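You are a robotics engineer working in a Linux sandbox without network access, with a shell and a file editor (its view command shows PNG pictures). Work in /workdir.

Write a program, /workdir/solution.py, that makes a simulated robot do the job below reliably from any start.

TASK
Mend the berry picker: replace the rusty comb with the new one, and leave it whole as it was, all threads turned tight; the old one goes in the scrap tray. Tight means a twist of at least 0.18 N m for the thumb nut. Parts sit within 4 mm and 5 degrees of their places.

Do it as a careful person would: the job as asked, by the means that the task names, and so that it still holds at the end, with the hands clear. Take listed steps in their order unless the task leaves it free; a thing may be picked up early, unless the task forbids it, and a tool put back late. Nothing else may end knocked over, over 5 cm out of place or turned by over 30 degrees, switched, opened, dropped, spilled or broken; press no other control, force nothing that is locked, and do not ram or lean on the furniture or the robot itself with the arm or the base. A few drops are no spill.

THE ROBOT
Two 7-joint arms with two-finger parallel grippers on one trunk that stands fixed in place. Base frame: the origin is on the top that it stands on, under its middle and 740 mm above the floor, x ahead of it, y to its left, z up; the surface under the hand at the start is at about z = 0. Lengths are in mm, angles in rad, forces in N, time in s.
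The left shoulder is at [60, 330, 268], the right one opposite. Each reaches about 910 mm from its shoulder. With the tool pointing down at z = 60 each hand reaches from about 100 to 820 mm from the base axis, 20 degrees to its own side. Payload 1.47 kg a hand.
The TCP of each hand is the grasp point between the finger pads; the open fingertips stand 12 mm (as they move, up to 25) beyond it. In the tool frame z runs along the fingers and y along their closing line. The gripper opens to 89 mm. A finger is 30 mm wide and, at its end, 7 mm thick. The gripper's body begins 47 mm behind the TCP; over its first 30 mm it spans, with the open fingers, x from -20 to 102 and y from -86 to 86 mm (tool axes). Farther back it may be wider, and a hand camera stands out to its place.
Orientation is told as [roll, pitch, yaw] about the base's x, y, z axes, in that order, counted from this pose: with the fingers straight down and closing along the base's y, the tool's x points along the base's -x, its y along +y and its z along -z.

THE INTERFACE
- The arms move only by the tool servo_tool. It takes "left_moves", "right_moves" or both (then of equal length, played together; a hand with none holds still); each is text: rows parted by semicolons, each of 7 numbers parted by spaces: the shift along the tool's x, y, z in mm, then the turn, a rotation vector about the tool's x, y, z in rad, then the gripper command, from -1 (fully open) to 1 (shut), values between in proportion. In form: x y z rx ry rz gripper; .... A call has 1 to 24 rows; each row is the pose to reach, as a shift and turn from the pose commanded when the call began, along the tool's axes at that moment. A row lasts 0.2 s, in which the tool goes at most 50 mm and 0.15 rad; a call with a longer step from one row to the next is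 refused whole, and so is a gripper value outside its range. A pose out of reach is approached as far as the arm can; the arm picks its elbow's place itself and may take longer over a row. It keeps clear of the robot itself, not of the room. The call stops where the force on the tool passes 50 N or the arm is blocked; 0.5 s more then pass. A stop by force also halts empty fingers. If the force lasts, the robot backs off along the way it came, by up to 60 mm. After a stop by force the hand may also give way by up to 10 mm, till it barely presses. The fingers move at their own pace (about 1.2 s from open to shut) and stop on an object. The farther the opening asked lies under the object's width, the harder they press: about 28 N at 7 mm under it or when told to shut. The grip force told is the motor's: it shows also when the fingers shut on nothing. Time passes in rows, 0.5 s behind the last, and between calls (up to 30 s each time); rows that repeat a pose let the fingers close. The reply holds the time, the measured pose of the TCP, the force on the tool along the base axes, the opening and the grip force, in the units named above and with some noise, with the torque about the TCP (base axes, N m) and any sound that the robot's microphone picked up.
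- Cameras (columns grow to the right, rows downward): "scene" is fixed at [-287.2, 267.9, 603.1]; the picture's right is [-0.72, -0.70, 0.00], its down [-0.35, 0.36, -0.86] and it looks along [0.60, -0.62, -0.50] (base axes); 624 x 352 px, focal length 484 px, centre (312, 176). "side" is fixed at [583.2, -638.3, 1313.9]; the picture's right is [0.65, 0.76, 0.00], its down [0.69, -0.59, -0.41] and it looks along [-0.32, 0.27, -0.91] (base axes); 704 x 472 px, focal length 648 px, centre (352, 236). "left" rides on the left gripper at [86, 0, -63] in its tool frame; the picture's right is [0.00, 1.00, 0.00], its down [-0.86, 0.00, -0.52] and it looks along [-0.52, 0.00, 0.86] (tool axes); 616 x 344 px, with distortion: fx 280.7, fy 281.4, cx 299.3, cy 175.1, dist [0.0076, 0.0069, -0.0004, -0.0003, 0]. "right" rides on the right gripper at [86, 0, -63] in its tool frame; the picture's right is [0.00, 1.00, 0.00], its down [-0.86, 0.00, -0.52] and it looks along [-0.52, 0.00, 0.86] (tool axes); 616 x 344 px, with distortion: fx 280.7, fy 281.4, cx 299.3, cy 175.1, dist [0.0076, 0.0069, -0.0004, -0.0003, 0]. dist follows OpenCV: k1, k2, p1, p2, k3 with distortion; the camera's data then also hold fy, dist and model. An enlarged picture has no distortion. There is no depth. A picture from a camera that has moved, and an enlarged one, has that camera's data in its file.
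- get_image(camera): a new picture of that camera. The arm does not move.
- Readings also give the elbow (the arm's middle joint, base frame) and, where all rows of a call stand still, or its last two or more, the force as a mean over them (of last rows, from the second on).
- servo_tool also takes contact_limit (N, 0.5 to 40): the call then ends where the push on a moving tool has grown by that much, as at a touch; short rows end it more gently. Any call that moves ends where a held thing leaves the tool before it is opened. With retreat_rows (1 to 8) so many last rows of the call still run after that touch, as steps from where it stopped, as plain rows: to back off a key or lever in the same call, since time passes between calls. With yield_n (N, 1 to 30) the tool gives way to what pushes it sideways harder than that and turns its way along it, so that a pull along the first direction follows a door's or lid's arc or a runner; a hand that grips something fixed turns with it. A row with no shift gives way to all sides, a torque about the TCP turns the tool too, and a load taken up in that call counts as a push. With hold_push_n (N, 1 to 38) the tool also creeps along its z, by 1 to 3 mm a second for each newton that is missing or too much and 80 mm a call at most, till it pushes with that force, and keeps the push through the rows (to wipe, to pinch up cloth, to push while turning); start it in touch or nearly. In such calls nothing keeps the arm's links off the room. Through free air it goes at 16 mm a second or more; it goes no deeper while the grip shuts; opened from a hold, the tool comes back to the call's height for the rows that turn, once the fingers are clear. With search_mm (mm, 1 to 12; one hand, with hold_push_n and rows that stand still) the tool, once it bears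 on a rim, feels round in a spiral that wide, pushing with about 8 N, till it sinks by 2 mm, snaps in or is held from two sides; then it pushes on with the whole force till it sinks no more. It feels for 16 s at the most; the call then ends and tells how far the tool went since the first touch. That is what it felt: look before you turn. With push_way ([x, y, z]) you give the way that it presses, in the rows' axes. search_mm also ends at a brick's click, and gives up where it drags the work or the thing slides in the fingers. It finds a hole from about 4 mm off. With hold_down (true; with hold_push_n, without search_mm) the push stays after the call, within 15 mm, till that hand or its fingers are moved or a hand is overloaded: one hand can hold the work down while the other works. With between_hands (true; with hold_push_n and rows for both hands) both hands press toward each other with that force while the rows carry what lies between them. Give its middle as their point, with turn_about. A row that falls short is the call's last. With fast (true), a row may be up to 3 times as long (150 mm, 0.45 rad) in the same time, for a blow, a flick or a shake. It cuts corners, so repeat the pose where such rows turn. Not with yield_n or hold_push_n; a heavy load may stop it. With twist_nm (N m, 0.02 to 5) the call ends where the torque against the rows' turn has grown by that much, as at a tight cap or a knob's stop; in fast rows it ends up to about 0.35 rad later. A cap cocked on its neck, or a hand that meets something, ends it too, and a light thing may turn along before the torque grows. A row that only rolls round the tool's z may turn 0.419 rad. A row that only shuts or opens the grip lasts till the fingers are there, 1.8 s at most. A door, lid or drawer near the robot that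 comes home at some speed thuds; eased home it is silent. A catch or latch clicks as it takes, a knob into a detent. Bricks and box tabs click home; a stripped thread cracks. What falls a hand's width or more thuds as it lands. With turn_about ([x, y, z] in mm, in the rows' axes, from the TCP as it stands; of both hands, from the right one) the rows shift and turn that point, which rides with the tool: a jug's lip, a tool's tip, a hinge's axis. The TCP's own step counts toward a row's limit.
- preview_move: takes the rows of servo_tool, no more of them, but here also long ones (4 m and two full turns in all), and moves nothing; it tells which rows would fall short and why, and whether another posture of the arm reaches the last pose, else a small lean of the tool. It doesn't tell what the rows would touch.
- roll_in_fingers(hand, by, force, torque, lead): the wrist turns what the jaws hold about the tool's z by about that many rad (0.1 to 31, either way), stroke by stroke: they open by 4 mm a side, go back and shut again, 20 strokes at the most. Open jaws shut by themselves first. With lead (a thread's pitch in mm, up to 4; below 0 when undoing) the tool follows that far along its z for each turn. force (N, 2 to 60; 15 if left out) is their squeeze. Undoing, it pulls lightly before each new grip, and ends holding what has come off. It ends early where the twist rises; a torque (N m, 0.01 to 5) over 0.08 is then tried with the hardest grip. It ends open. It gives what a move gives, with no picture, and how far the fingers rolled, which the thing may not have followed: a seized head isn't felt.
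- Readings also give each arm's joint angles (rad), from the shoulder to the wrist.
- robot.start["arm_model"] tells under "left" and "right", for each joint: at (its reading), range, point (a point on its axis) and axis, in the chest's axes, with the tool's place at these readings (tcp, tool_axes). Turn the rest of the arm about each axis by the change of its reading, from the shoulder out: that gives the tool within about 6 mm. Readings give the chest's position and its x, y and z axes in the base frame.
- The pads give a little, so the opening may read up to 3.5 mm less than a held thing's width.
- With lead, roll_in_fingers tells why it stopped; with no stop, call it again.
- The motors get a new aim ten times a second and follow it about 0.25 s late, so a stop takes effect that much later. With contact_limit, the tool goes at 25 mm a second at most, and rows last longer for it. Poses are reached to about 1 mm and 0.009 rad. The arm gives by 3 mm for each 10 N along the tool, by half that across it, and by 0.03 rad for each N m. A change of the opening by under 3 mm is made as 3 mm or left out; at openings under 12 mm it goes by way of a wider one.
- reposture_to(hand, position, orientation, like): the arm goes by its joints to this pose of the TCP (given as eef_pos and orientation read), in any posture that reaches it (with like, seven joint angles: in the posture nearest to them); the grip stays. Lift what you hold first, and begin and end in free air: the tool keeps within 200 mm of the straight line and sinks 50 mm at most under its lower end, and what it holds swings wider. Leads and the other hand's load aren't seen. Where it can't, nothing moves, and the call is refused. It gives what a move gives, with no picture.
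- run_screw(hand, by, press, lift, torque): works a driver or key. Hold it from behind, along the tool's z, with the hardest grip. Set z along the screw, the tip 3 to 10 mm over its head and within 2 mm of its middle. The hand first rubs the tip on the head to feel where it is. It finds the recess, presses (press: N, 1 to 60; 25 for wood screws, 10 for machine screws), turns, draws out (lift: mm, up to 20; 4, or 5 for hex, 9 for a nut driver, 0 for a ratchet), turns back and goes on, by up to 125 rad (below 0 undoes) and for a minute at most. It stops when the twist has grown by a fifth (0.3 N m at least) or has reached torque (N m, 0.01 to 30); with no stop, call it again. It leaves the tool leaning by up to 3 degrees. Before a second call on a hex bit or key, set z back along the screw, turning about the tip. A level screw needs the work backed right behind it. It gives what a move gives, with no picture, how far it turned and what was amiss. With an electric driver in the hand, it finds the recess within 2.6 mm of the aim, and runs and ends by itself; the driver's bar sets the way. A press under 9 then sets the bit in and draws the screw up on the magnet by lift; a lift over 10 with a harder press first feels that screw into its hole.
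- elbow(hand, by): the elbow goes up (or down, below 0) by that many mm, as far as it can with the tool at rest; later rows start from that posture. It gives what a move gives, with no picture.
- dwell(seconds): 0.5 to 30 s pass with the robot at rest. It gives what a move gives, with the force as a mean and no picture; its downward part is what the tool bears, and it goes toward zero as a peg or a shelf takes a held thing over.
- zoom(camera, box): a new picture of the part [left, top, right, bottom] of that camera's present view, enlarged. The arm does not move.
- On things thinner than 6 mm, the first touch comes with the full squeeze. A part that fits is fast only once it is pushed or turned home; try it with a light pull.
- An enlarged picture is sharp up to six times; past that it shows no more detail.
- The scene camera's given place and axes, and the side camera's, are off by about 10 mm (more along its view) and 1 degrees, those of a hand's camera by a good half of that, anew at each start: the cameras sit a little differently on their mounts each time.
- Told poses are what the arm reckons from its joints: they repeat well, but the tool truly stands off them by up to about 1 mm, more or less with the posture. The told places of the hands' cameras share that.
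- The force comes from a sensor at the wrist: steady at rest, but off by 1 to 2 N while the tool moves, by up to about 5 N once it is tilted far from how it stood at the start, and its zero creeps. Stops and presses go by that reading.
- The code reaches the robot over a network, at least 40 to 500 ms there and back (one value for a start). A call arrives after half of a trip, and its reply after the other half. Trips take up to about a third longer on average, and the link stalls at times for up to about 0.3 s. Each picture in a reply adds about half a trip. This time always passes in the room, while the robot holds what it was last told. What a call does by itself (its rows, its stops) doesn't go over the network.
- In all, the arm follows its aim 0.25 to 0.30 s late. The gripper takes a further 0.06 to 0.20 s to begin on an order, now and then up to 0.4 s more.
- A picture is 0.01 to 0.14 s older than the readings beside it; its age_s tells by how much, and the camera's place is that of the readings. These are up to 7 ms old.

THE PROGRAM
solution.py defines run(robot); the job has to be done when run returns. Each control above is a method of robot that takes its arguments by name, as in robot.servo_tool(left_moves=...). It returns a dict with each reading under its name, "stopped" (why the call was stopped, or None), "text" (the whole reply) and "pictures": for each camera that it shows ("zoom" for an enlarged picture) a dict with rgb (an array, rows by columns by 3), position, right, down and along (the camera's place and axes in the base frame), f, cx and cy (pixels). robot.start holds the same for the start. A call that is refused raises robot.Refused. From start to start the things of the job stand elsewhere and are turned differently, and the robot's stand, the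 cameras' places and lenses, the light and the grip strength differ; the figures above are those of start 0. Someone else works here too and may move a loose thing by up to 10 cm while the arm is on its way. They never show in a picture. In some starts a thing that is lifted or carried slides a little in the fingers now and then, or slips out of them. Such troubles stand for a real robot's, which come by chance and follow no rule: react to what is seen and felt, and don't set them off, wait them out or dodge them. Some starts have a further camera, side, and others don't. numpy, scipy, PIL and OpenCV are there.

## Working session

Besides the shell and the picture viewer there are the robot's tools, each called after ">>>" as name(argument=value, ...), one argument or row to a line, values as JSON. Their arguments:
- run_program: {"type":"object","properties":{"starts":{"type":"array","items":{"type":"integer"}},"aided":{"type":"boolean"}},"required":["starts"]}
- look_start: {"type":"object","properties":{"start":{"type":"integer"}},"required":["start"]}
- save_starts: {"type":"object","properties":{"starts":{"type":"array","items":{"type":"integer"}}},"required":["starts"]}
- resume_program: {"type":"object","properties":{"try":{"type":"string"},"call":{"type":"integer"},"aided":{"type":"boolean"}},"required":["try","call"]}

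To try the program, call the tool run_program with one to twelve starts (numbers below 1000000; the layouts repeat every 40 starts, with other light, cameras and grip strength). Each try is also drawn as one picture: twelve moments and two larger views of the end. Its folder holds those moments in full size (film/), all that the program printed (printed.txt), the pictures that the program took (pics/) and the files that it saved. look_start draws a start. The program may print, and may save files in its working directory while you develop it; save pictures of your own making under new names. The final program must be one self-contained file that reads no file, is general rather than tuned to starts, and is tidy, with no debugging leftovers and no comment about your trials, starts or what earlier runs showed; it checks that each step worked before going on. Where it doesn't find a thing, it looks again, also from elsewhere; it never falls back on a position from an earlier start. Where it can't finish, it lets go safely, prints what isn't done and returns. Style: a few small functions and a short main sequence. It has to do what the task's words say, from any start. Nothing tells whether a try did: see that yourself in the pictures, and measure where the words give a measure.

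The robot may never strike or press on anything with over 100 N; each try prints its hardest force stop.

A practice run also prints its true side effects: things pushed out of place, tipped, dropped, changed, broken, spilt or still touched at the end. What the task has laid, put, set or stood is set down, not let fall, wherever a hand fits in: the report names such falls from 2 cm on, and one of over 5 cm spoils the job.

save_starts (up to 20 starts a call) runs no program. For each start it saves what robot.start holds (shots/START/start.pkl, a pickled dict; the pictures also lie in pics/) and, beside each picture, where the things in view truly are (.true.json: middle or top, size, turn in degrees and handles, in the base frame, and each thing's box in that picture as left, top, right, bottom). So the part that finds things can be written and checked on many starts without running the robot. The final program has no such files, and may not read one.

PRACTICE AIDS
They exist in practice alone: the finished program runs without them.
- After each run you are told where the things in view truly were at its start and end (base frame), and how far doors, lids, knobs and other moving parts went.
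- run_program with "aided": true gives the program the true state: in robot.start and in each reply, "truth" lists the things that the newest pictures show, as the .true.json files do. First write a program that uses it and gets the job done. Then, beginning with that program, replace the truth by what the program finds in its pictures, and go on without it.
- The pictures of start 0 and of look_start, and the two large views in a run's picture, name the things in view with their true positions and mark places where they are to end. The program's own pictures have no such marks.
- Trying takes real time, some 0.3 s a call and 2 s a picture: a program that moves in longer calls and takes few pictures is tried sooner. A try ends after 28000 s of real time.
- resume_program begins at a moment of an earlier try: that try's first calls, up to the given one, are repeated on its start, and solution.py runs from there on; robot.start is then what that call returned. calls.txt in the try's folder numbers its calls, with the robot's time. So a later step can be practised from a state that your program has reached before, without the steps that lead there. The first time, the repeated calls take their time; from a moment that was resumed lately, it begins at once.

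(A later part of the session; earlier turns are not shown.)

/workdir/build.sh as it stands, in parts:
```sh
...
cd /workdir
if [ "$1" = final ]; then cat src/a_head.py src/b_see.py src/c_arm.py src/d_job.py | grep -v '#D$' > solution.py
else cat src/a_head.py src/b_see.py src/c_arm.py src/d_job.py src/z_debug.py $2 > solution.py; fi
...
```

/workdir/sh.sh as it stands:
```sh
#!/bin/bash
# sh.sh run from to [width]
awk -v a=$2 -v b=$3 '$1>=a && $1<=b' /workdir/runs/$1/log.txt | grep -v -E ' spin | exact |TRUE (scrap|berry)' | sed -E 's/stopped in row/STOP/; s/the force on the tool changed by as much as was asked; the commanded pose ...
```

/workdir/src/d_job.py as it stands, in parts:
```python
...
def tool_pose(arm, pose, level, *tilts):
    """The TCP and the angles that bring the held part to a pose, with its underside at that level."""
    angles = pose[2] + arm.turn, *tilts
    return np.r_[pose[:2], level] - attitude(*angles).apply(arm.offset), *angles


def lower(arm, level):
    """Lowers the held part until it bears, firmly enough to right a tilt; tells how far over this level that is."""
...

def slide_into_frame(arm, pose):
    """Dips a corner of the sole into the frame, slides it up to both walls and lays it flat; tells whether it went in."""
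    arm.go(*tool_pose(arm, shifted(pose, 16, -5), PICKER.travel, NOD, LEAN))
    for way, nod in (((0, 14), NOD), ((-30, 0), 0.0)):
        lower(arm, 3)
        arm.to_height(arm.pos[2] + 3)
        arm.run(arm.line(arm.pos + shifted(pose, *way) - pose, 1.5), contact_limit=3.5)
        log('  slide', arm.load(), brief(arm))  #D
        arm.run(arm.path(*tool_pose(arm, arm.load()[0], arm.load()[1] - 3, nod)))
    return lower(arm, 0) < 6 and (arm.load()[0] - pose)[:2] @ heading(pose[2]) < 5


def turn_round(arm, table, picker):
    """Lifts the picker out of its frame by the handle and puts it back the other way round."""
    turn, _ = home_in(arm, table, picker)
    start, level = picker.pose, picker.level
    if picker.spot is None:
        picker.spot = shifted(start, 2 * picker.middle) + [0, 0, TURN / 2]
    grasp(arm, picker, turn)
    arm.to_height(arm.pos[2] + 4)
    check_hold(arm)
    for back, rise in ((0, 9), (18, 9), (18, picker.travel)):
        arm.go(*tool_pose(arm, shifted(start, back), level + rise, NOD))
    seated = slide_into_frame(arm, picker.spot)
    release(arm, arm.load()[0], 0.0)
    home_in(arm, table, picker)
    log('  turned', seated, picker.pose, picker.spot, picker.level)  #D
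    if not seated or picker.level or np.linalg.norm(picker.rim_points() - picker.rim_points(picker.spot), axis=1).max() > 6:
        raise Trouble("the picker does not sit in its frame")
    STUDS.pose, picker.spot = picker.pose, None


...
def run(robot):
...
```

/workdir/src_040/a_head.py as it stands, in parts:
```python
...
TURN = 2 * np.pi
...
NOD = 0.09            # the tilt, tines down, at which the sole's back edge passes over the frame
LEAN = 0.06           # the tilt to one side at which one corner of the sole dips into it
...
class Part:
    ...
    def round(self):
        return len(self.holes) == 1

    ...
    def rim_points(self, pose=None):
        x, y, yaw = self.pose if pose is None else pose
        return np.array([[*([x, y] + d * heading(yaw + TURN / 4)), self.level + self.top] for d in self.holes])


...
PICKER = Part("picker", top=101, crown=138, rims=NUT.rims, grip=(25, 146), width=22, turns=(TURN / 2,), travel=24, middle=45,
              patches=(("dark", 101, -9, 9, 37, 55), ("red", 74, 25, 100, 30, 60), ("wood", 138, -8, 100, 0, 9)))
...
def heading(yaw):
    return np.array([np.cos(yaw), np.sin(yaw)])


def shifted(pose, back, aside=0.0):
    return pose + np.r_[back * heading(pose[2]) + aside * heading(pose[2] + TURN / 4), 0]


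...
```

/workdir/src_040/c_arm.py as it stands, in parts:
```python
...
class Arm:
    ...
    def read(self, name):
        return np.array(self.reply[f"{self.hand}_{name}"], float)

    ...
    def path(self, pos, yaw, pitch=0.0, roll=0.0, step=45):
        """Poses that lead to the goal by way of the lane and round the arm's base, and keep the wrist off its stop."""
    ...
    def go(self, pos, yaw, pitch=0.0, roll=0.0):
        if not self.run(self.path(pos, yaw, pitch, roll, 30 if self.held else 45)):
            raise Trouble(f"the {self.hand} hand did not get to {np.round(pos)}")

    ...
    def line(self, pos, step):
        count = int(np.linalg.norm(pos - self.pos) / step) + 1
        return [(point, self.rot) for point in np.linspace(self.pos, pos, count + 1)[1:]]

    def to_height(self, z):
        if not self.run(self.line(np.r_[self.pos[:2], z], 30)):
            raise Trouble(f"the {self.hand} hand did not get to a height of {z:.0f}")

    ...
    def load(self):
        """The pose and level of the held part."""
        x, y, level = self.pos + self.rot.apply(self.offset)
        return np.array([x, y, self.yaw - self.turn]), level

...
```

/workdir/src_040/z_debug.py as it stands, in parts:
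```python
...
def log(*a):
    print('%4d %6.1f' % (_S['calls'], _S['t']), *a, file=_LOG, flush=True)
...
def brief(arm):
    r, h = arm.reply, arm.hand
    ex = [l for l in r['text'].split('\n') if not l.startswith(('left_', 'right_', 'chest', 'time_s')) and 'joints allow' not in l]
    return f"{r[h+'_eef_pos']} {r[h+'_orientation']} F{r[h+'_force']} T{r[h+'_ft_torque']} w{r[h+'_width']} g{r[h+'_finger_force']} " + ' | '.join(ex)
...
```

```bash
cd /workdir; sed -n 70,100p runs/040_start220/calls.txt | cut -c1-260; ./sh.sh 041_start220 60 112 230
```

```text
70 126.0 s zoom
71 127.2 s servo_tool
72 128.4 s servo_tool
73 129.6 s servo_tool
74 135.2 s servo_tool
75 136.8 s servo_tool
76 139.8 s servo_tool
77 141.1 s dwell
78 142.3 s servo_tool
79 145.6 s servo_tool
80 146.9 s dwell
81 148.2 s servo_tool
82 151.3 s servo_tool
83 152.7 s dwell
84 153.8 s servo_tool
85 156.2 s servo_tool
86 157.5 s dwell
87 158.6 s servo_tool
88 159.9 s dwell
89 162.6 s servo_tool
90 163.9 s dwell
91 165.4 s servo_tool
92 166.7 s servo_tool
93 167.0 s preview_move
94 168.7 s servo_tool
95 169.9 s servo_tool
96 171.3 s dwell
97 171.6 s zoom
98 172.1 s zoom
99 173.6 s servo_tool
100 174.9 s dwell
 60 113.9 feel 146.0 True [244.2 250.1 146.1] [-0.002 0.005 3.142] F[0.4 -0.2 -0.1] w37.8 g0.0 
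 61 115.8 grasp picker [244.2 250.2 146.5] [-0.004 0.005 3.142] F[0.2 -0.2 0.0] w22.1 g27.7 
 62 116.9 TRUE picker hood (265.0 249.0 51.0) -90.0 0
 62 116.9 TRUE picker handle (267.0 249.0 106.0) -90.0 0
 62 116.9 TRUE thumb nut (220.0 295.0 93.0) -90.0 0
 62 116.9 TRUE thumb nut (220.0 203.0 93.0) -90.0 0
 62 116.9 TRUE rusty comb (178.0 249.0 19.0) -90.0 0
 62 116.9 TRUE picker sole (265.0 249.0 49.0) -90.0 0
 63 118.4 TRUE picker hood (265.0 250.0 53.0) -90.0 0
 63 118.4 TRUE picker handle (267.0 250.0 108.0) -90.0 0
 63 118.4 TRUE thumb nut (220.0 296.0 94.0) -90.0 0
 63 118.4 TRUE thumb nut (220.0 204.0 94.0) -90.0 0
 63 118.4 TRUE rusty comb (178.0 250.0 21.0) -90.0 0
 63 118.4 TRUE picker sole (265.0 250.0 50.0) -90.0 0
 66 119.7 holes picker 0.76 [[0.73 0.21] [0.79 0.27]] [[0.12 0.5] [0.12 -0.12]] 91.38
 66 119.7 in hand picker [[-0.63 -0.18 0.75] [-0.63 -0.19 0.75]] [244.2 249.6 148.4] [-0.004 0.005 3.142] F[0.2 -0.1 -5.8] w22.1 g28.1 
 67 122.0 TRUE picker hood (260.0 249.0 65.0) -90.0 5
 67 122.0 TRUE picker handle (257.0 249.0 120.0) -90.0 5
 67 122.0 TRUE thumb nut (212.0 296.0 103.0) -90.0 5
 67 122.0 TRUE thumb nut (211.0 204.0 103.0) -90.0 5
 67 122.0 TRUE rusty comb (176.0 249.0 26.0) -90.0 5
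 67 122.0 TRUE picker sole (260.0 249.0 63.0) -90.0 5
 68 123.8 TRUE picker hood (278.0 250.0 66.0) -90.0 5
 68 123.8 TRUE picker handle (275.0 250.0 121.0) -90.0 5
 68 123.8 TRUE thumb nut (229.0 296.0 103.0) -90.0 5
 68 123.8 TRUE thumb nut (229.0 204.0 104.0) -90.0 5
 68 123.8 TRUE rusty comb (194.0 250.0 27.0) -90.0 5
 68 123.8 TRUE picker sole (278.0 250.0 64.0) -90.0 5
 69 124.9 TRUE picker hood (278.0 249.0 80.0) -90.0 5
 69 124.9 TRUE picker handle (275.0 249.0 135.0) -90.0 5
 69 124.9 TRUE thumb nut (230.0 295.0 117.0) -90.0 5
 69 124.9 TRUE thumb nut (229.0 203.0 118.0) -90.0 5
 69 124.9 TRUE rusty comb (194.0 249.0 41.0) -90.0 5
 69 124.9 TRUE picker sole (278.0 249.0 78.0) -90.0 5
 70 131.2 TRUE picker hood (254.0 253.0 81.0) 89.0 6
 70 131.2 TRUE picker handle (257.0 250.0 136.0) 89.0 6
 70 131.2 TRUE thumb nut (302.0 204.0 116.0) 89.0 6
 70 131.2 TRUE thumb nut (303.0 296.0 121.0) 89.0 6
 70 131.2 TRUE rusty comb (338.0 254.0 42.0) 89.0 6
 70 131.2 TRUE picker sole (254.0 253.0 79.0) 89.0 6
 71 133.6 TRUE picker hood (254.0 253.0 69.0) 89.0 6
 71 133.6 TRUE picker handle (257.0 249.0 124.0) 89.0 6
 71 133.6 TRUE thumb nut (301.0 204.0 103.0) 89.0 6
 71 133.6 TRUE thumb nut (303.0 296.0 109.0) 89.0 6
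 71 133.6 TRUE rusty comb (338.0 254.0 29.0) 89.0 6
 71 133.6 TRUE picker sole (254.0 253.0 66.0) 89.0 6
 71 133.6 feel 159.7 True [281.4 247.1 162.2] [0.058 0.091 -0.009] F[0.1 0.1 -5.8] w22.1 g27.8 
 72 136.7 TRUE picker hood (254.0 254.0 62.0) 89.0 6
 72 136.7 TRUE picker handle (257.0 250.0 117.0) 89.0 6
 72 136.7 TRUE thumb nut (302.0 205.0 97.0) 89.0 6
 72 136.7 TRUE thumb nut (303.0 297.0 103.0) 89.0 6
 72 136.7 TRUE rusty comb (338.0 255.0 23.0) 89.0 6
 72 136.7 TRUE picker sole (254.0 254.0 60.0) 89.0 6
 72 136.7 stop right [281.5 247.7 155.7] [0.061 0.087 -0.009] F[-0.2 -0.8 -3.3] w22.1 g28.1 STOP 11 (right hand): 
 73 138.0 feel 143.7 False [281.6 247.8 155.7] [0.059 0.087 -0.009] F[0.1 -0.5 -4.6] w22.1 g28.2 
 74 139.0 TRUE picker hood (254.0 254.0 64.0) 89.0 6
 74 139.0 TRUE picker handle (257.0 250.0 119.0) 89.0 6
 74 139.0 TRUE thumb nut (302.0 205.0 99.0) 89.0 6
 74 139.0 TRUE thumb nut (303.0 297.0 104.0) 89.0 6
 74 139.0 TRUE rusty comb (338.0 255.0 25.0) 89.0 6
 74 139.0 TRUE picker sole (254.0 254.0 62.0) 89.0 6
 75 142.0 TRUE picker hood (254.0 245.0 66.0) 90.0 7
 75 142.0 TRUE picker handle (257.0 241.0 120.0) 90.0 7
 75 142.0 TRUE thumb nut (302.0 196.0 99.0) 90.0 7
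 75 142.0 TRUE thumb nut (303.0 288.0 107.0) 90.0 7
 75 142.0 TRUE rusty comb (338.0 247.0 26.0) 89.0 7
 75 142.0 TRUE picker sole (254.0 245.0 63.0) 90.0 7
 75 142.0 stop right [281.9 237.9 159.3] [0.065 0.089 -0.002] F[-0.4 1.3 -5.1] w22.1 g28.1 STOP 10 (right hand): 
 76 143.4 TRUE picker hood (254.0 245.0 65.0) 90.0 7
 76 143.4 TRUE thumb nut (303.0 288.0 106.0) 90.0 7
 76 143.4 TRUE rusty comb (338.0 248.0 26.0) 90.0 7
 76 143.4 slide (([293.59 246.66 -3.14]) (10.668445829035136)) [281.6 237.7 158.8] [0.065 0.089 0.002] F[0.7 2.3 -4.7] w22.1 g28.0 
 77 144.4 TRUE picker hood (254.0 248.0 61.0) 90.0 5
 77 144.4 TRUE picker handle (257.0 247.0 116.0) 90.0 5
 77 144.4 TRUE thumb nut (302.0 201.0 97.0) 90.0 5
 77 144.4 TRUE thumb nut (302.0 293.0 99.0) 90.0 5
 77 144.4 TRUE rusty comb (337.0 248.0 21.0) 90.0 6
 77 144.4 TRUE picker sole (253.0 248.0 59.0) 90.0 5
 78 147.2 TRUE picker hood (254.0 249.0 57.0) 90.0 5
 78 147.2 TRUE picker handle (257.0 249.0 112.0) 90.0 5
 78 147.2 TRUE thumb nut (302.0 203.0 94.0) 90.0 5
 78 147.2 TRUE thumb nut (303.0 295.0 95.0) 90.0 5
 78 147.2 TRUE rusty comb (338.0 249.0 18.0) 90.0 5
 78 147.2 TRUE picker sole (254.0 249.0 55.0) 90.0 5
 78 147.2 stop right [281.8 248.6 150.9] [-0.007 0.094 -0.002] F[0.1 1.5 -4.3] w22.1 g28.4 STOP 10 (right hand): 
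 79 148.5 TRUE picker handle (257.0 248.0 112.0) 90.0 5
 79 148.5 TRUE thumb nut (302.0 202.0 94.0) 90.0 5
 79 148.5 TRUE thumb nut (302.0 294.0 95.0) 90.0 5
 79 148.5 feel 143.7 False [281.6 247.8 151.0] [-0.002 0.094 -0.002] F[-0.2 2.2 -4.9] w22.1 g27.6 
 80 149.6 TRUE picker hood (254.0 248.0 60.0) 90.0 5
 80 149.6 TRUE picker handle (257.0 248.0 114.0) 90.0 5
 80 149.6 TRUE thumb nut (302.0 202.0 96.0) 90.0 5
 80 149.6 TRUE thumb nut (302.0 294.0 98.0) 90.0 5
 80 149.6 TRUE rusty comb (338.0 249.0 20.0) 90.0 5
 80 149.6 TRUE picker sole (254.0 248.0 57.0) 90.0 5
 81 153.4 TRUE picker hood (271.0 248.0 60.0) 90.0 6
 81 153.4 TRUE picker handle (274.0 248.0 115.0) 90.0 6
 81 153.4 TRUE thumb nut (319.0 202.0 97.0) 90.0 6
 81 153.4 TRUE thumb nut (320.0 294.0 98.0) 90.0 6
 81 153.4 TRUE rusty comb (354.0 249.0 20.0) 90.0 6
 81 153.4 TRUE picker sole (270.0 248.0 58.0) 90.0 6
 81 153.4 stop right [299.3 247.7 154.1] [-0.005 0.105 0.0] F[-1.4 1.1 -6.0] w22.1 g28.1 STOP 15 (right hand): 
 82 154.8 TRUE picker hood (271.0 248.0 61.0) 90.0 6
 82 154.8 TRUE thumb nut (320.0 202.0 97.0) 90.0 6
 82 154.8 TRUE picker sole (271.0 248.0 58.0) 90.0 6
 82 154.8 slide (([308.86 246.32 -3.14]) (5.600803989846696)) [299.7 247.5 154.2] [-0.004 0.108 0.0] F[-1.7 1.4 -5.8] w22.1 g27.6 
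 83 155.8 TRUE picker hood (266.0 248.0 53.0) 90.0 1
 83 155.8 TRUE picker handle (263.0 247.0 108.0) 90.0 1
 83 155.8 TRUE thumb nut (310.0 201.0 94.0) 90.0 1
 83 155.8 TRUE thumb nut (310.0 293.0 95.0) 90.0 1
 83 155.8 TRUE rusty comb (353.0 248.0 22.0) 90.0 1
 83 155.8 TRUE picker sole (266.0 248.0 51.0) 90.0 1
 84 158.5 TRUE picker hood (266.0 249.0 52.0) 90.0 1
 84 158.5 TRUE picker handle (264.0 248.0 107.0) 90.0 1
 84 158.5 TRUE thumb nut (311.0 202.0 93.0) 90.0 1
 84 158.5 TRUE thumb nut (311.0 294.0 94.0) 90.0 1
 84 158.5 TRUE rusty comb (353.0 249.0 20.0) 90.0 1
 84 158.5 TRUE picker sole (266.0 249.0 49.0) 90.0 1
 84 158.5 stop right [284.9 247.9 148.0] [0.004 -0.009 0.0] F[0.5 3.0 -5.3] w22.1 g27.9 STOP 8 (right hand): 
 85 159.8 TRUE picker hood (266.0 248.0 52.0) 90.0 1
 85 159.8 TRUE picker sole (266.0 248.0 50.0) 90.0 1
 85 159.8 feel 140.7 False [284.9 247.5 148.2] [0.007 -0.01 0.0] F[1.5 3.8 -3.9] w22.1 g27.5 
 86 161.7 TRUE picker hood (266.0 249.0 51.0) 90.0 0
 86 161.7 TRUE picker handle (264.0 249.0 106.0) 90.0 0
 86 161.7 TRUE thumb nut (311.0 203.0 92.0) 90.0 0
 86 161.7 TRUE thumb nut (311.0 295.0 92.0) 90.0 0
 86 161.7 TRUE rusty comb (353.0 249.0 19.0) 90.0 0
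 86 161.7 TRUE picker sole (266.0 249.0 49.0) 90.0 0
 88 163.0 way picker 3.14 0
 90 166.3 feel 256.0 True [284.4 247.2 254.8] [-0.012 -0.007 -0.002] F[0.4 -0.2 -0.1] w41.9 g0.0 
 93 167.6 holes picker 0.56 [[0.53 0.26] [0.59 0.26]] [[-1.5 1.38] [-1.5 1.25]] 92.12
 93 167.6 rise picker 0.0 0.25
 94 170.0 feel 196.0 True [286.2 249.7 196.4] [0.0 0.0 -0.005] F[0.0 -0.4 0.1] w41.9 g0.1 
 97 171.4 holes picker 0.61 [[0.59 0.17] [0.62 0.19]] [[0.25 0.38] [0.38 0.38]] 92.0
 97 171.4 rise picker 0.0 0.25
 97 171.4 turned True [310.3 249.62 -3.14] [309.2 250.23 3.14] 0.0
 97 171.4 == 2 remove
 100 178.7 feel 222 True [310.2 295.6 221.8] [-0.004 -0.002 -1.564] F[0.2 0.1 0.1] w35.8 g0.0 
 102 180.1 holes thumb nut 0.60 [[0.6 0.29]] [[-0.12 0.0]] 0.0
 102 180.1 rise thumb nut 84 0.0
 104 185.5 feel 162 True [310.8 295.2 160.9] [0.0 -0.002 -1.574] F[0.4 -0.5 0.4] w35.8 g0.0 
 106 186.9 holes thumb nut 0.65 [[0.65 0.22]] [[0.0 -0.38]] 0.0
 106 186.9 rise thumb nut 84 1.75
```

```bash
cd /workdir; for f in $(grep -l ' turned ' runs/03*/log.txt runs/04*/log.txt runs/02[5-9]*/log.txt 2>/dev/null); do echo "== $f"; grep -E ' slide | turned | feel 1(39|40|41|42)\.' $f | sed -E 's/np.float64//; s/array//g; s/ T\[[^]]*\]//; s/, / /g; s/ +/ /g' | grep -B3 ' turned ' | grep -v '^--' | cut -c1-150; done | head -150
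```

```text
== runs/030_start43/log.txt
 80 141.1 slide (([295.14 248.69 3.13]) (11.705013861174535)) [283.1 240.0 159.2] [0.065 0.089 0.0] F[-0.1 2.5 -5.8] w22.0 g27.8 
 86 155.0 slide (([311.88 247.41 3.13]) (4.2733933084730324)) [300.9 248.8 152.1] [-0.004 0.096 0.0] F[-1.6 1.3 -6.2] w22.0 g27.8 
 89 159.9 feel 140.1 False [287.5 248.3 147.3] [0.004 -0.004 0.002] F[-1.4 2.1 -5.3] w22.0 g27.4 
 101 171.9 turned True [313.18 249.01 3.13] [311.56 249.94 3.13] 0.0
 672 1544.3 feel 142.0 False [247.8 251.8 150.9] [-0.002 0.094 -3.135] F[0.7 -1.0 -5.0] w22.0 g27.6 
 675 1550.9 slide (([220.42 251.82 0. ]) (6.751343212706132)) [229.8 251.6 153.4] [-0.005 0.099 -3.133] F[2.1 -2.2 -5.4] w22.0 g27.8 
 678 1555.6 feel 139.0 False [243.7 252.7 148.1] [0.004 -0.005 -3.133] F[0.7 -1.7 -5.8] w22.0 g27.8 
 690 1568.3 turned True [219.28 250.61 -0.01] [221.18 248.5 6.28] 0.0
== runs/030_start46/log.txt
 76 109.0 slide (([293.62 247.16 3.14]) (10.900313631674493)) [281.2 237.1 158.7] [0.066 0.087 0.004] F[0.5 2.0 -4.9] w21.9 g28.1 
 82 119.5 slide (([310.6 246.66 3.14]) (5.51039961467157)) [300.1 246.9 153.8] [-0.004 0.1 0.0] F[-1.6 1.7 -6.0] w21.9 g27.9 
 85 123.9 feel 140.5 False [286.3 246.9 148.2] [0.009 -0.005 0.0] F[-1.0 3.4 -5.6] w21.9 g27.9 
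 97 132.7 turned True [310.47 248.38 3.14] [309.67 249.51 3.14] 0.0
== runs/030_start47/log.txt
 85 123.3 feel 142.9 False [281.9 247.5 150.5] [0.004 0.092 -0.002] F[0.0 2.8 -4.2] w22.0 g28.1 
 88 129.5 slide (([310.45 246.63 -3.14]) (6.213246432008731)) [300.2 246.4 153.9] [0.005 0.101 0.0] F[-1.5 2.0 -5.4] w22.0 g27.6 
 91 134.0 feel 139.9 False [286.2 248.0 146.7] [-0.003 -0.004 0.0] F[-0.8 2.6 -4.7] w22.0 g27.6 
 103 143.8 turned True [311. 249.25 3.14] [309.88 250.48 3.14] 0.0
== runs/030_start52/log.txt
 81 115.3 feel 142.4 False [281.1 247.6 149.8] [0.0 0.087 -0.004] F[-0.7 2.1 -5.6] w22.0 g28.0 
 84 121.3 slide (([311.36 247.61 3.14]) (4.850369204311733)) [300.7 247.4 152.0] [-0.002 0.098 0.0] F[-2.4 1.8 -6.1] w22.0 g27.9 
 87 125.2 feel 139.4 False [286.9 247.2 146.2] [0.007 -0.005 0.0] F[-0.8 3.5 -4.5] w22.0 g27.7 
 99 133.5 turned True [310.51 248.59 3.13] [309.86 249.17 3.14] 0.0
== runs/030_start53/log.txt
 79 113.7 feel 142.5 False [282.0 247.7 149.9] [0.0 0.093 -0.002] F[-1.2 2.8 -4.0] w21.8 g28.2 
 82 119.3 slide (([310.4 246.07 -3.14]) (5.473265554022163)) [300.2 247.2 152.8] [-0.004 0.103 -0.002] F[-1.9 2.0 -6.2] w21.8 g27.9 
 85 123.4 feel 139.5 False [285.2 247.1 147.2] [0.007 -0.011 0.0] F[0.6 3.8 -4.3] w21.8 g27.7 
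 97 131.4 turned True [310.41 249.09 3.14] [309.69 250.4 3.14] 0.0
== runs/030_start59/log.txt
 360 797.9 feel 139.0 True [189.8 91.8 139.1] [0.004 -0.005 0.262] F[0.0 -0.4 -0.1] w34.3 g0.0 
 592 1262.0 preview [ 117. -222. 28.] 1.26 2 left hand would fall short: row 1 2 (row 1: the arm would meet the other arm; short by 65.0 mm and 0.0 ra
 593 1262.0 preview [ 117. -222. 28.] 2.51 4 left hand would fall short: row 3 4 (row 3: the arm would meet the other arm; short by 16.0 mm and 0.175 
 594 1262.0 preview [ 117. -222. 28.] 0.63 3 left hand would fall short: row 2 3 (row 2: the arm would meet the other arm; short by 65.0 mm and 0.332 
 595 1262.0 preview [ 117. -222. 28.] 3.14 5 left hand would fall short: row 4 5 (row 4: the arm would meet the other arm; short by 23.0 mm and 0.349 
 596 1262.0 preview [ 117. -222. 28.] 0.0 4 left hand would fall short: row 3 4 (row 3: the arm would meet the other arm; short by 10.0 mm and 0.105 r
 598 1262.0 preview [ 117. -222. 28.] 5.65 5 left hand would fall short: row 4 5 (row 4: the arm would meet the other arm; short by 22.0 mm and 0.332 
 600 1262.0 preview [ 117. -222. 28.] 2.13 3 left hand would fall short: row 2 3 (row 2: the arm would meet the other arm; short by 9.0 mm and 0.07 ra
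 601 1262.0 preview [ 117. -222. 28.] 1.63 2 left hand would fall short: row 1 2 (row 1: the arm would meet the other arm; short by 56.0 mm and 0.175 
 602 1262.0 preview [ 117. -222. 28.] 1.51 2 left hand would fall short: row 1 2 (row 1: the arm would meet the other arm; short by 61.0 mm and 0.14 r
 603 1262.0 preview [ 117. -222. 28.] 2.26 3 left hand would fall short: row 2 3 (row 2: the arm would meet the other arm; short by 10.0 mm and 0.087 
 604 1262.0 preview [ 117. -222. 28.] 1.01 2 left hand would fall short: row 1 2 (row 1: the arm would meet the other arm; short by 65.0 mm and 0.14 r
 605 1262.0 preview [ 117. -222. 28.] 0.88 2 left hand would fall short: row 1 2 (row 1: the arm would meet the other arm; short by 65.0 mm and 0.209 
 606 1262.0 preview [ 117. -222. 28.] 2.76 4 left hand would fall short: row 3 4 (row 3: the arm would meet the other arm; short by 22.0 mm and 0.279 
 607 1262.0 preview [ 117. -222. 28.] 2.89 4 left hand would fall short: row 3 4 (row 3: the arm would meet the other arm; short by 23.0 mm and 0.314 
 608 1262.0 preview [ 117. -222. 28.] 0.38 3 left hand would fall short: row 2 3 (row 2: the arm would meet the other arm; short by 58.0 mm and 0.419 
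 609 1262.0 preview [ 117. -222. 28.] 0.25 3 left hand would fall short: row 2 3 (row 2: the arm would meet the other arm; short by 6.0 mm and 0.052 r
 610 1262.0 preview [ 117. -222. 28.] 3.39 5 left hand would fall short: row 5 (row 5: the arm would meet the robot's body; short by 23.0 mm and 0.0 r
 612 1262.0 preview [ 117. -222. 28.] -0.25 4 left hand would fall short: row 3 4 (row 3: the arm would meet the other arm; short by 15.0 mm and 0.192
 613 1262.0 preview [ 117. -222. 28.] 5.9 5 left hand would fall short: row 4 5 (row 4: the arm would meet the other arm; short by 18.0 mm and 0.244 r
 616 1262.0 preview [ 117. -222. 28.] 5.4 5 left hand would fall short: row 4 5 (row 4: the arm would meet the other arm; short by 23.0 mm and 0.401 r
 617 1262.0 preview [ 117. -222. 28.] 5.28 6 left hand would fall short: row 5 6 (row 5: the arm would meet the other arm; short by 22.0 mm and 0.419 
 618 1262.0 preview [ 117. -222. 28.] 2.01 3 left hand would fall short: row 2 3 (row 2: the arm would meet the other arm; short by 7.0 mm and 0.035 r
 619 1262.0 preview [ 117. -222. 28.] 1.76 3 left hand would fall short: row 2 3 (row 2: the arm would meet the other arm; short by 45.0 mm and 0.192 
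 620 1262.0 preview [ 117. -222. 28.] 1.38 2 left hand would fall short: row 1 2 (row 1: the arm would meet the other arm; short by 64.0 mm and 0.052 
 621 1262.0 preview [ 117. -222. 28.] 1.13 2 left hand would fall short: row 1 2 (row 1: the arm would meet the other arm; short by 65.0 mm and 0.087 
 622 1262.0 preview [ 117. -222. 28.] 2.38 4 left hand would fall short: row 3 4 (row 3: the arm would meet the other arm; short by 12.0 mm and 0.122 
 623 1262.0 preview [ 117. -222. 28.] 0.76 3 left hand would fall short: row 2 3 (row 2: the arm would meet the other arm; short by 65.0 mm and 0.279 
 624 1262.0 preview [ 117. -222. 28.] 2.64 4 left hand would fall short: row 3 4 (row 3: the arm would meet the other arm; short by 20.0 mm and 0.227 
 625 1262.0 preview [ 117. -222. 28.] 0.5 3 left hand would fall short: row 2 3 (row 2: the arm would meet the other arm; short by 63.0 mm and 0.401 r
 626 1262.0 preview [ 117. -222. 28.] 3.01 5 left hand would fall short: row 4 5 (row 4: the arm would meet the other arm; short by 23.0 mm and 0.332 
 627 1262.0 preview [ 117. -222. 28.] 0.13 4 left hand would fall short: row 3 4 (row 3: the arm would meet the other arm; short by 8.0 mm and 0.087 r
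 628 1262.0 preview [ 117. -222. 28.] 3.27 5 left hand would fall short: row 4 5 (row 4: the arm would meet the other arm; short by 21.0 mm and 0.349 
 629 1262.0 preview [ 117. -222. 28.] 6.15 4 left hand would fall short: row 3 4 (row 3: the arm would meet the other arm; short by 11.0 mm and 0.122 
 631 1262.0 preview [ 117. -222. 28.] -0.5 5 left hand would fall short: row 4 5 (row 4: the arm would meet the other arm; short by 20.0 mm and 0.297 
 633 1262.0 preview [ 117. -222. 28.] 5.53 5 left hand would fall short: row 4 5 (row 4: the arm would meet the other arm; short by 23.0 mm and 0.367 
 637 1262.0 preview [ 117. -222. 28.] 2.01 3 left hand would fall short: row 2 3 (row 2: the arm would meet the other arm; short by 6.0 mm and 0.035 r
 638 1262.0 preview [ 117. -222. 28.] 1.76 3 left hand would fall short: row 2 3 (row 2: the arm would meet the other arm; short by 44.0 mm and 0.192 
 639 1262.0 preview [ 117. -222. 28.] 1.38 2 left hand would fall short: row 1 2 (row 1: the arm would meet the other arm; short by 64.0 mm and 0.052 
 640 1262.0 preview [ 117. -222. 28.] 1.13 2 left hand would fall short: row 1 2 (row 1: the arm would meet the other arm; short by 65.0 mm and 0.052 
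 641 1262.0 preview [ 117. -222. 28.] 2.39 4 left hand would fall short: row 3 4 (row 3: the arm would meet the other arm; short by 12.0 mm and 0.122 
 642 1262.0 preview [ 117. -222. 28.] 0.75 3 left hand would fall short: row 2 3 (row 2: the arm would meet the other arm; short by 65.0 mm and 0.279 
 643 1262.0 preview [ 117. -222. 28.] 2.63 4 left hand would fall short: row 3 4 (row 3: the arm would meet the other arm; short by 20.0 mm and 0.227 
 644 1262.0 preview [ 117. -222. 28.] 0.51 3 left hand would fall short: row 2 3 (row 2: the arm would meet the other arm; short by 63.0 mm and 0.384 
 645 1262.0 preview [ 117. -222. 28.] 3.02 5 left hand would fall short: row 4 5 (row 4: the arm would meet the other arm; short by 23.0 mm and 0.349 
 646 1262.0 preview [ 117. -222. 28.] 6.4 4 left hand would fall short: row 3 4 (row 3: the arm would meet the other arm; short by 8.0 mm and 0.087 ra
 647 1262.0 preview [ 117. -222. 28.] 3.26 5 left hand would fall short: row 4 5 (row 4: the arm would meet the other arm; short by 21.0 mm and 0.349 
 648 1262.0 preview [ 117. -222. 28.] -0.12 4 left hand would fall short: row 3 4 (row 3: the arm would meet the other arm; short by 11.0 mm and 0.122
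 650 1262.0 preview [ 117. -222. 28.] 5.78 5 left hand would fall short: row 4 5 (row 4: the arm would meet the other arm; short by 20.0 mm and 0.297 
 652 1262.0 preview [ 117. -222. 28.] -0.75 5 left hand would fall short: row 4 5 (row 4: the arm would meet the other arm; short by 23.0 mm and 0.367
 737 1414.5 preview [168. 465. 28.] 1.26 5 left hand would fall short: row 5 (row 5: the arm would meet the robot's body; short by 54.0 mm and 0.0 rad
 740 1414.5 preview [168. 465. 28.] 0.63 8 left hand would fall short: row 7 8 (row 7: the arm would meet the robot's body; short by 4.0 mm and 0.07 r
 839 1513.7 preview [150. 429. 28.] 2.51 4 left hand would fall short: row 3 4 (row 3: the arm would meet the robot's body; short by 24.0 mm and 0.052
 845 1513.7 preview [150. 429. 28.] 5.65 6 left hand would fall short: row 5 6 (row 5: the arm would meet the robot's body; short by 31.0 mm and 0.244
 847 1513.7 preview [150. 429. 28.] 1.26 5 left hand would fall short: row 4 5 (row 4: the arm would meet the robot's body; short by 24.0 mm and 0.14 
 848 1513.7 preview [150. 429. 28.] 2.26 4 left hand would fall short: row 3 4 (row 3: the arm would meet the robot's body; short by 21.0 mm and 0.07 
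 849 1513.7 preview [150. 429. 28.] 2.13 4 left hand would fall short: row 3 4 (row 3: the arm would meet the robot's body; short by 19.0 mm and 0.07 
 851 1513.7 preview [150. 429. 28.] 1.51 5 left hand would fall short: row 5 (row 5: joint 2 4 at its end (1 is at the shoulder); short by 79.0 mm and
 852 1513.7 preview [150. 429. 28.] 2.76 3 left hand would fall short: row 2 3 (row 2: the arm would meet the robot's body; short by 10.0 mm and 0.017
 853 1513.7 preview [150. 429. 28.] 2.89 3 left hand would fall short: row 3 (row 3: the arm would meet the robot's body; short by 121.0 mm and 0.0 ra
 860 1513.7 preview [150. 429. 28.] 5.28 6 left hand would fall short: row 5 6 (row 5: the arm would meet the robot's body; short by 9.0 mm and 0.07 r
 861 1513.7 preview [150. 429. 28.] 5.4 6 left hand would fall short: row 5 6 (row 5: the arm would meet the robot's body; short by 17.0 mm and 0.122 
 862 1513.7 preview [150. 429. 28.] 5.9 7 left hand would fall short: row 6 7 (row 6: the arm would meet the robot's body; short by 20.0 mm and 0.175 
 863 1513.7 preview [150. 429. 28.] -0.25 7 left hand would fall short: row 7 (row 7: the arm would meet the robot's body; short by 127.0 mm and 0.0 r
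 865 1513.7 preview [150. 429. 28.] 0.38 8 left hand would fall short: row 7 8 (row 7: the arm would meet the robot's body; short by 21.0 mm and 2.618
 866 1513.7 preview [150. 429. 28.] 2.38 4 left hand would fall short: row 3 4 (row 3: the arm would meet the robot's body; short by 39.0 mm and 0.105
 867 1513.7 preview [150. 429. 28.] 2.01 4 left hand would fall short: row 3 4 (row 3: the arm would meet the robot's body; short by 19.0 mm and 0.07 
 869 1513.7 preview [150. 429. 28.] 2.64 4 left hand would fall short: row 3 4 (row 3: the arm would meet the robot's body; short by 32.0 mm and 0.052
 871 1513.7 preview [150. 429. 28.] 1.38 5 left hand would fall short: row 4 5 (row 4: the arm would meet the robot's body; short by 13.0 mm and 0.07 
 877 1513.7 preview [150. 429. 28.] 3.01 3 left hand would fall short: row 3 (row 3: joint 2 4 at its end (1 is at the shoulder); short by 79.0 mm and
 878 1513.7 preview [150. 429. 28.] 5.15 6 left hand would fall short: row 5 6 (row 5: the arm would meet the robot's body; short by 18.0 mm and 0.122
 879 1513.7 preview [150. 429. 28.] 5.53 6 left hand would fall short: row 5 6 (row 5: the arm would meet the robot's body; short by 31.0 mm and 0.244
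 880 1513.7 preview [150. 429. 28.] -0.5 7 left hand would fall short: row 6 7 (row 6: the arm would meet the robot's body; short by 29.0 mm and 0.244
 881 1513.7 preview [150. 429. 28.] 6.15 7 left hand would fall short: row 7 (row 7: joint 2 4 at its end (1 is at the shoulder); short by 79.0 mm and
 883 1513.7 preview [150. 429. 28.] 0.5 8 left hand would fall short: row 7 8 (row 7: the arm would meet the robot's body; short by 19.0 mm and 2.513 
 884 1513.7 preview [150. 429. 28.] 1.13 6 left hand would fall short: row 5 6 (row 5: the arm would meet the robot's body; short by 32.0 mm and 0.209
 885 1513.7 preview [150. 429. 28.] 2.39 4 left hand would fall short: row 3 4 (row 3: the arm would meet the robot's body; short by 39.0 mm and 0.105
 886 1513.7 preview [150. 429. 28.] 2.01 4 left hand would fall short: row 3 4 (row 3: the arm would meet the robot's body; short by 19.0 mm and 0.07 
 887 1513.7 preview [150. 429. 28.] 2.63 4 left hand would fall short: row 3 4 (row 3: the arm would meet the robot's body; short by 32.0 mm and 0.052
 890 1513.7 preview [150. 429. 28.] 1.38 5 left hand would fall short: row 4 5 (row 4: the arm would meet the robot's body; short by 15.0 mm and 0.087
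 896 1513.7 preview [150. 429. 28.] 3.02 3 left hand would fall short: row 3 (row 3: joint 2 4 at its end (1 is at the shoulder); short by 79.0 mm and
 897 1513.7 preview [150. 429. 28.] 5.15 6 left hand would fall short: row 5 6 (row 5: the arm would meet the robot's body; short by 18.0 mm and 0.122
 898 1513.7 preview [150. 429. 28.] -0.75 6 left hand would fall short: row 5 6 (row 5: the arm would meet the robot's body; short by 31.0 mm and 0.24
 899 1513.7 preview [150. 429. 28.] 5.78 7 left hand would fall short: row 6 7 (row 6: the arm would meet the robot's body; short by 29.0 mm and 0.244
 900 1513.7 preview [150. 429. 28.] -0.12 7 left hand would fall short: row 7 (row 7: joint 2 4 7 at its end (1 is at the shoulder); short by 79.0 mm 
 902 1513.7 preview [150. 429. 28.] 0.51 8 left hand would fall short: row 7 8 (row 7: the arm would meet the robot's body; short by 19.0 mm and 2.513
 903 1513.7 preview [150. 429. 28.] 1.13 6 left hand would fall short: row 5 6 (row 5: the arm would meet the robot's body; short by 32.0 mm and 0.209
 904 1513.7 preview [ 27. 438. 28.] 5.03 6 left hand would fall short: row 5 6 (row 5: the arm would meet the robot's body; short by 29.0 mm and 0.244
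 906 1513.7 preview [ 27. 438. 28.] 4.4 5 left hand would fall short: row 4 5 (row 4: the arm would meet the robot's body; short by 43.0 mm and 0.297 
 912 1513.7 preview [ 27. 438. 28.] 1.26 10 left hand would fall short: row 7 8 9 10 (row 7: the arm would meet the robot's body; short by 10.0 mm and
 914 1513.7 preview [ 27. 438. 28.] 4.78 5 left hand would fall short: row 4 5 (row 4: the arm would meet the robot's body; short by 23.0 mm and 0.192
 915 1513.7 preview [ 27. 438. 28.] 5.28 6 left hand would fall short: row 5 6 (row 5: the arm would meet the robot's body; short by 34.0 mm and 0.314
 916 1513.7 preview [ 27. 438. 28.] 4.65 5 left hand would fall short: row 4 5 (row 4: the arm would meet the robot's body; short by 32.0 mm and 0.244
 917 1513.7 preview [ 27. 438. 28.] 5.4 6 left hand would fall short: row 5 6 (row 5: the arm would meet the robot's body; short by 27.0 mm and 0.279 
 918 1513.7 preview [ 27. 438. 28.] 4.15 5 left hand would fall short: row 4 5 (row 4: the arm would meet the robot's body; short by 35.0 mm and 0.209
 921 1513.7 preview [ 27. 438. 28.] 4.02 4 left hand would fall short: row 3 4 (row 3: the arm would meet the robot's body; short by 43.0 mm and 0.244
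 927 1513.7 preview [ 27. 438. 28.] 0.88 9 left hand would fall short: row 6 7 8 9 (row 6: the arm would meet the robot's body; short by 4.0 mm and 0.
 928 1513.7 preview [ 27. 438. 28.] 1.01 9 left hand would fall short: row 7 8 9 (row 7: the arm would meet the robot's body; short by 41.0 mm and 5.7
 929 1513.7 preview [ 27. 438. 28.] 2.26 5 left hand would fall short: row 4 5 (row 4: the arm would meet the robot's body; short by 50.0 mm and 0.035
 930 1513.7 preview [ 27. 438. 28.] 1.51 10 left hand would fall short: row 7 8 9 10 (row 7: the arm would meet the robot's body; short by 21.0 mm and
 931 1513.7 preview [ 27. 438. 28.] 2.13 5 left hand would fall short: row 4 5 (row 4: the arm would meet the robot's body; short by 48.0 mm and 0.035
 933 1513.7 preview [ 27. 438. 28.] 4.9 5 left hand would fall short: row 4 5 (row 4: the arm would meet the robot's body; short by 31.0 mm and 0.244 
 934 1513.7 preview [ 27. 438. 28.] 5.15 6 left hand would fall short: row 5 6 (row 5: the arm would meet the robot's body; short by 34.0 mm and 0.314
 935 1513.7 preview [ 27. 438. 28.] 4.53 5 left hand would fall short: row 4 5 (row 4: the arm would meet the robot's body; short by 34.0 mm and 0.244
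 936 1513.7 preview [ 27. 438. 28.] 5.53 6 left hand would fall short: row 5 6 (row 5: the arm would meet the robot's body; short by 16.0 mm and 0.157
 947 1513.7 preview [ 27. 438. 28.] 1.13 9 left hand would fall short: row 6 7 8 9 (row 6: the arm would meet the robot's body; short by 9.0 mm and 1.
 948 1513.7 preview [ 27. 438. 28.] 2.38 4 left hand would fall short: row 3 4 (row 3: the arm would meet the robot's body; short by 39.0 mm and 0.035
 949 1513.7 preview [ 27. 438. 28.] 1.38 10 left hand would fall short: row 7 8 9 10 (row 7: the arm would meet the robot's body; short by 9.0 mm and 
 951 1513.7 preview [ 27. 438. 28.] 4.9 5 left hand would fall short: row 4 5 (row 4: the arm would meet the robot's body; short by 31.0 mm and 0.244 
 952 1513.7 preview [ 27. 438. 28.] 5.15 6 left hand would fall short: row 5 6 (row 5: the arm would meet the robot's body; short by 34.0 mm and 0.297
 953 1513.7 preview [ 27. 438. 28.] 4.52 5 left hand would fall short: row 4 5 (row 4: the arm would meet the robot's body; short by 34.0 mm and 0.244
 954 1513.7 preview [ 27. 438. 28.] -0.75 6 left hand would fall short: row 5 6 (row 5: the arm would meet the robot's body; short by 12.0 mm and 0.12
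 965 1513.7 preview [ 27. 438. 28.] 1.13 9 left hand would fall short: row 6 7 8 9 (row 6: the arm would meet the robot's body; short by 9.0 mm and 1.
 966 1513.7 preview [ 27. 438. 28.] 2.39 4 left hand would fall short: row 3 4 (row 3: the arm would meet the robot's body; short by 39.0 mm and 0.035
 967 1513.7 preview [ 27. 438. 28.] 1.38 10 left hand would fall short: row 7 8 9 10 (row 7: the arm would meet the robot's body; short by 9.0 mm and 
1063 1714.2 preview [126. 465. 28.] 2.51 3 left hand would fall short: row 2 3 (row 2: the arm would meet the robot's body; short by 92.0 mm and 0.244
1068 1714.2 preview [126. 465. 28.] 5.65 6 left hand would fall short: row 4 5 6 (row 4: the arm would meet the robot's body; short by 39.0 mm and 0.4
1078 1714.2 preview [126. 465. 28.] 1.63 5 left hand would fall short: row 3 4 5 (row 3: the arm would meet the robot's body; short by 49.0 mm and 0.3
1082 1714.2 preview [126. 465. 28.] 2.89 3 left hand would fall short: row 2 3 (row 2: the arm would meet the robot's body; short by 58.0 mm and 0.087
1083 1714.2 preview [126. 465. 28.] 2.76 3 left hand would fall short: row 2 3 (row 2: the arm would meet the robot's body; short by 80.0 mm and 0.14 
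```

```bash
cd /workdir; cat > dev/seatstat.py <<'E'
import re,glob
for f in sorted(glob.glob('runs/0[2-4]*/log.txt')):
    L=open(f).read().split('\n')
    for i,l in enumerate(L):
        if re.match(r'\s*\d+\s+[\d.]+\s+turned ',l):
            sl=[j for j in range(i) if re.match(r'\s*\d+\s+[\d.]+\s+slide ',L[j])]
            if not sl: continue
            j=sl[-1]
            fe=[x for x in L[j:i] if re.match(r'\s*\d+\s+[\d.]+\s+feel 1[34]',x)]
            n=lambda s:[float(v) for v in re.findall(r'-?\d+\.?\d*',s.replace('float64',''))]
            s=n(L[j]); t=n(l)
            if not fe: continue
            q=n(fe[0]); 
            import math
            h=(math.cos(t[7]),math.sin(t[7]))
            b=lambda x,y:round((x-t[5])*h[0]+(y-t[6])*h[1],1)
            print(f[5:18], 'slide behind',b(s[2],s[3]),'over',round(q[5]-q[2]-6,1),'final behind',b(t[2],t[3]), l.split()[3])
E
python3 dev/seatstat.py | tail -50
```

```text
028_start44/l slide behind 11.3 over 6.0 final behind 4.1 False
028_start44/l slide behind 0.4 over 3.7 final behind -3.2 False
028_start44/l slide behind -7.6 over 1.4 final behind -0.4 True
028_start44/l slide behind -0.5 over 1.3 final behind -1.4 True
028_start44/l slide behind -1.5 over 0.9 final behind -2.2 True
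028_start44/l slide behind -2.1 over 1.0 final behind -2.6 True
028_start49/l slide behind 0.5 over 1.5 final behind -0.3 True
028_start49/l slide behind -0.7 over 0.5 final behind -1.2 True
028_start49/l slide behind -0.9 over 1.3 final behind -2.1 True
028_start49/l slide behind -0.7 over 2.8 final behind -2.0 True
028_start75/l slide behind -1.5 over 0.3 final behind -1.2 True
028_start75/l slide behind -1.2 over 0.5 final behind -1.7 True
028_start75/l slide behind -2.8 over 0.2 final behind -1.7 True
028_start75/l slide behind -0.7 over 0.7 final behind -1.5 True
029_start43/l slide behind -0.1 over 1.6 final behind -2.1 True
029_start43/l slide behind -1.1 over 3.3 final behind -2.1 False
029_start43/l slide behind -3.4 over 1.7 final behind -2.0 True
029_start44/l slide behind -0.5 over 1.6 final behind -1.3 True
029_start44/l slide behind -1.7 over 2.1 final behind -1.6 True
029_start45/l slide behind -1.4 over 1.7 final behind -1.2 True
029_start45/l slide behind 0.8 over 1.6 final behind -0.3 True
029_start49/l slide behind 0.1 over 1.4 final behind -0.7 True
029_start49/l slide behind -1.6 over 2.1 final behind -1.1 True
029_start50/l slide behind -0.7 over 1.2 final behind -1.4 True
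029_start51/l slide behind 0.3 over 0.9 final behind -0.9 True
029_start51/l slide behind -0.1 over 1.8 final behind -0.2 True
029_start61/l slide behind -1.8 over 0.9 final behind -1.1 True
029_start75/l slide behind -0.8 over 1.8 final behind -1.1 True
029_start75/l slide behind 0.1 over 1.7 final behind -1.2 True
030_start43/l slide behind -0.3 over 1.2 final behind -1.6 True
030_start43/l slide behind -0.8 over 3.1 final behind -1.9 True
030_start46/l slide behind -0.9 over 1.7 final behind -0.8 True
030_start47/l slide behind -0.6 over 0.8 final behind -1.1 True
030_start52/l slide behind -1.5 over 0.8 final behind -0.7 True
030_start53/l slide behind -0.7 over 1.7 final behind -0.7 True
030_start75/l slide behind -1.6 over 1.7 final behind -1.4 True
033_start100/ slide behind 0.4 over 1.1 final behind -0.8 True
033_start100/ slide behind 0.4 over 0.7 final behind -0.0 True
033_start102/ slide behind -1.5 over 1.4 final behind -1.4 True
033_start102/ slide behind 1.3 over -0.4 final behind 1.9 True
033_start103/ slide behind -2.0 over 1.7 final behind -1.1 True
033_start103/ slide behind 0.5 over 1.5 final behind -1.9 True
033_start109/ slide behind -0.3 over 1.0 final behind -1.0 True
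033_start109/ slide behind -1.6 over 2.5 final behind -2.8 True
034_start81/l slide behind -0.8 over 1.0 final behind -1.0 True
034_start86/l slide behind -0.5 over 0.7 final behind -0.5 True
034_start86/l slide behind -0.5 over 1.9 final behind -1.8 True
034_start87/l slide behind 1.4 over 2.4 final behind -1.1 True
034_start92/l slide behind -0.3 over 0.7 final behind -1.1 True
041_start220/ slide behind 0.3 over 1.5 final behind -1.1 True
```

```bash
cd /workdir; python3 - <<'E'
p='src/d_job.py'; s=open(p).read()
a=s.index('def slide_into_frame'); b=s.index('def turn_round')
s=s[:a]+'''def short_of(goal, pose, way):
    """How far a pose falls short of the goal along a heading."""
    return (goal - pose)[:2] @ heading(way)


def slide_into_frame(arm, pose):
    """Dips a corner of the sole into the frame, slides it up to both walls and lays it flat; tells whether it went in."""
    sideways, forward = pose[2] + TURN / 4, pose[2] + TURN / 2
    arm.go(*tool_pose(arm, shifted(pose, 16, -5), PICKER.travel, NOD, LEAN))
    for way, nod in ((sideways, NOD), (forward, 0.0)):
        lower(arm, 3)
        arm.to_height(arm.pos[2] + 3)
        for _ in range(2):
            arm.run(arm.line(arm.pos + np.r_[(short_of(pose, arm.load()[0], way) + 10) * heading(way), 0], 1.5), contact_limit=3.5)
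            log('  slide', arm.load(), brief(arm))  #D
            if short_of(pose, arm.load()[0], way) < 2:
                break
        arm.run(arm.path(*tool_pose(arm, arm.load()[0], arm.load()[1] - 3, nod)))
    return lower(arm, 0) < 4 and short_of(pose, arm.load()[0], forward) < 3


'''+s[b:]
s=s.replace('''    if not seated or picker.level or np.linalg.norm(picker.rim_points() - picker.rim_points(picker.spot), axis=1).max() > 6:
''','''    misses = np.linalg.norm(picker.rim_points() - picker.rim_points(picker.spot), axis=1)
    if not seated or picker.level or misses.max() > 6 or short_of(picker.spot, picker.pose, picker.spot[2] + TURN / 2) > 2.5:
''')
open(p,'w').write(s)
E
awk 'length>130 && !/#D$/ {print FILENAME": "FNR": "length}' src/[a-d]_*.py
```

```text
src/d_job.py: 552: 131
```

```bash
cd /workdir; python3 - <<'E'
p='src/d_job.py'; s=open(p).read()
s=s.replace('''            arm.run(arm.line(arm.pos + np.r_[(short_of(pose, arm.load()[0], way) + 10) * heading(way), 0], 1.5), contact_limit=3.5)
''','''            push = short_of(pose, arm.load()[0], way) + 10
            arm.run(arm.line(arm.pos + np.r_[push * heading(way), 0], 1.5), contact_limit=3.5)
''')
open(p,'w').write(s)
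E
./build.sh dev; grep -n '^_CAP' solution.py
```

```text
1257 solution.py
1185:_CAP = 1400
```

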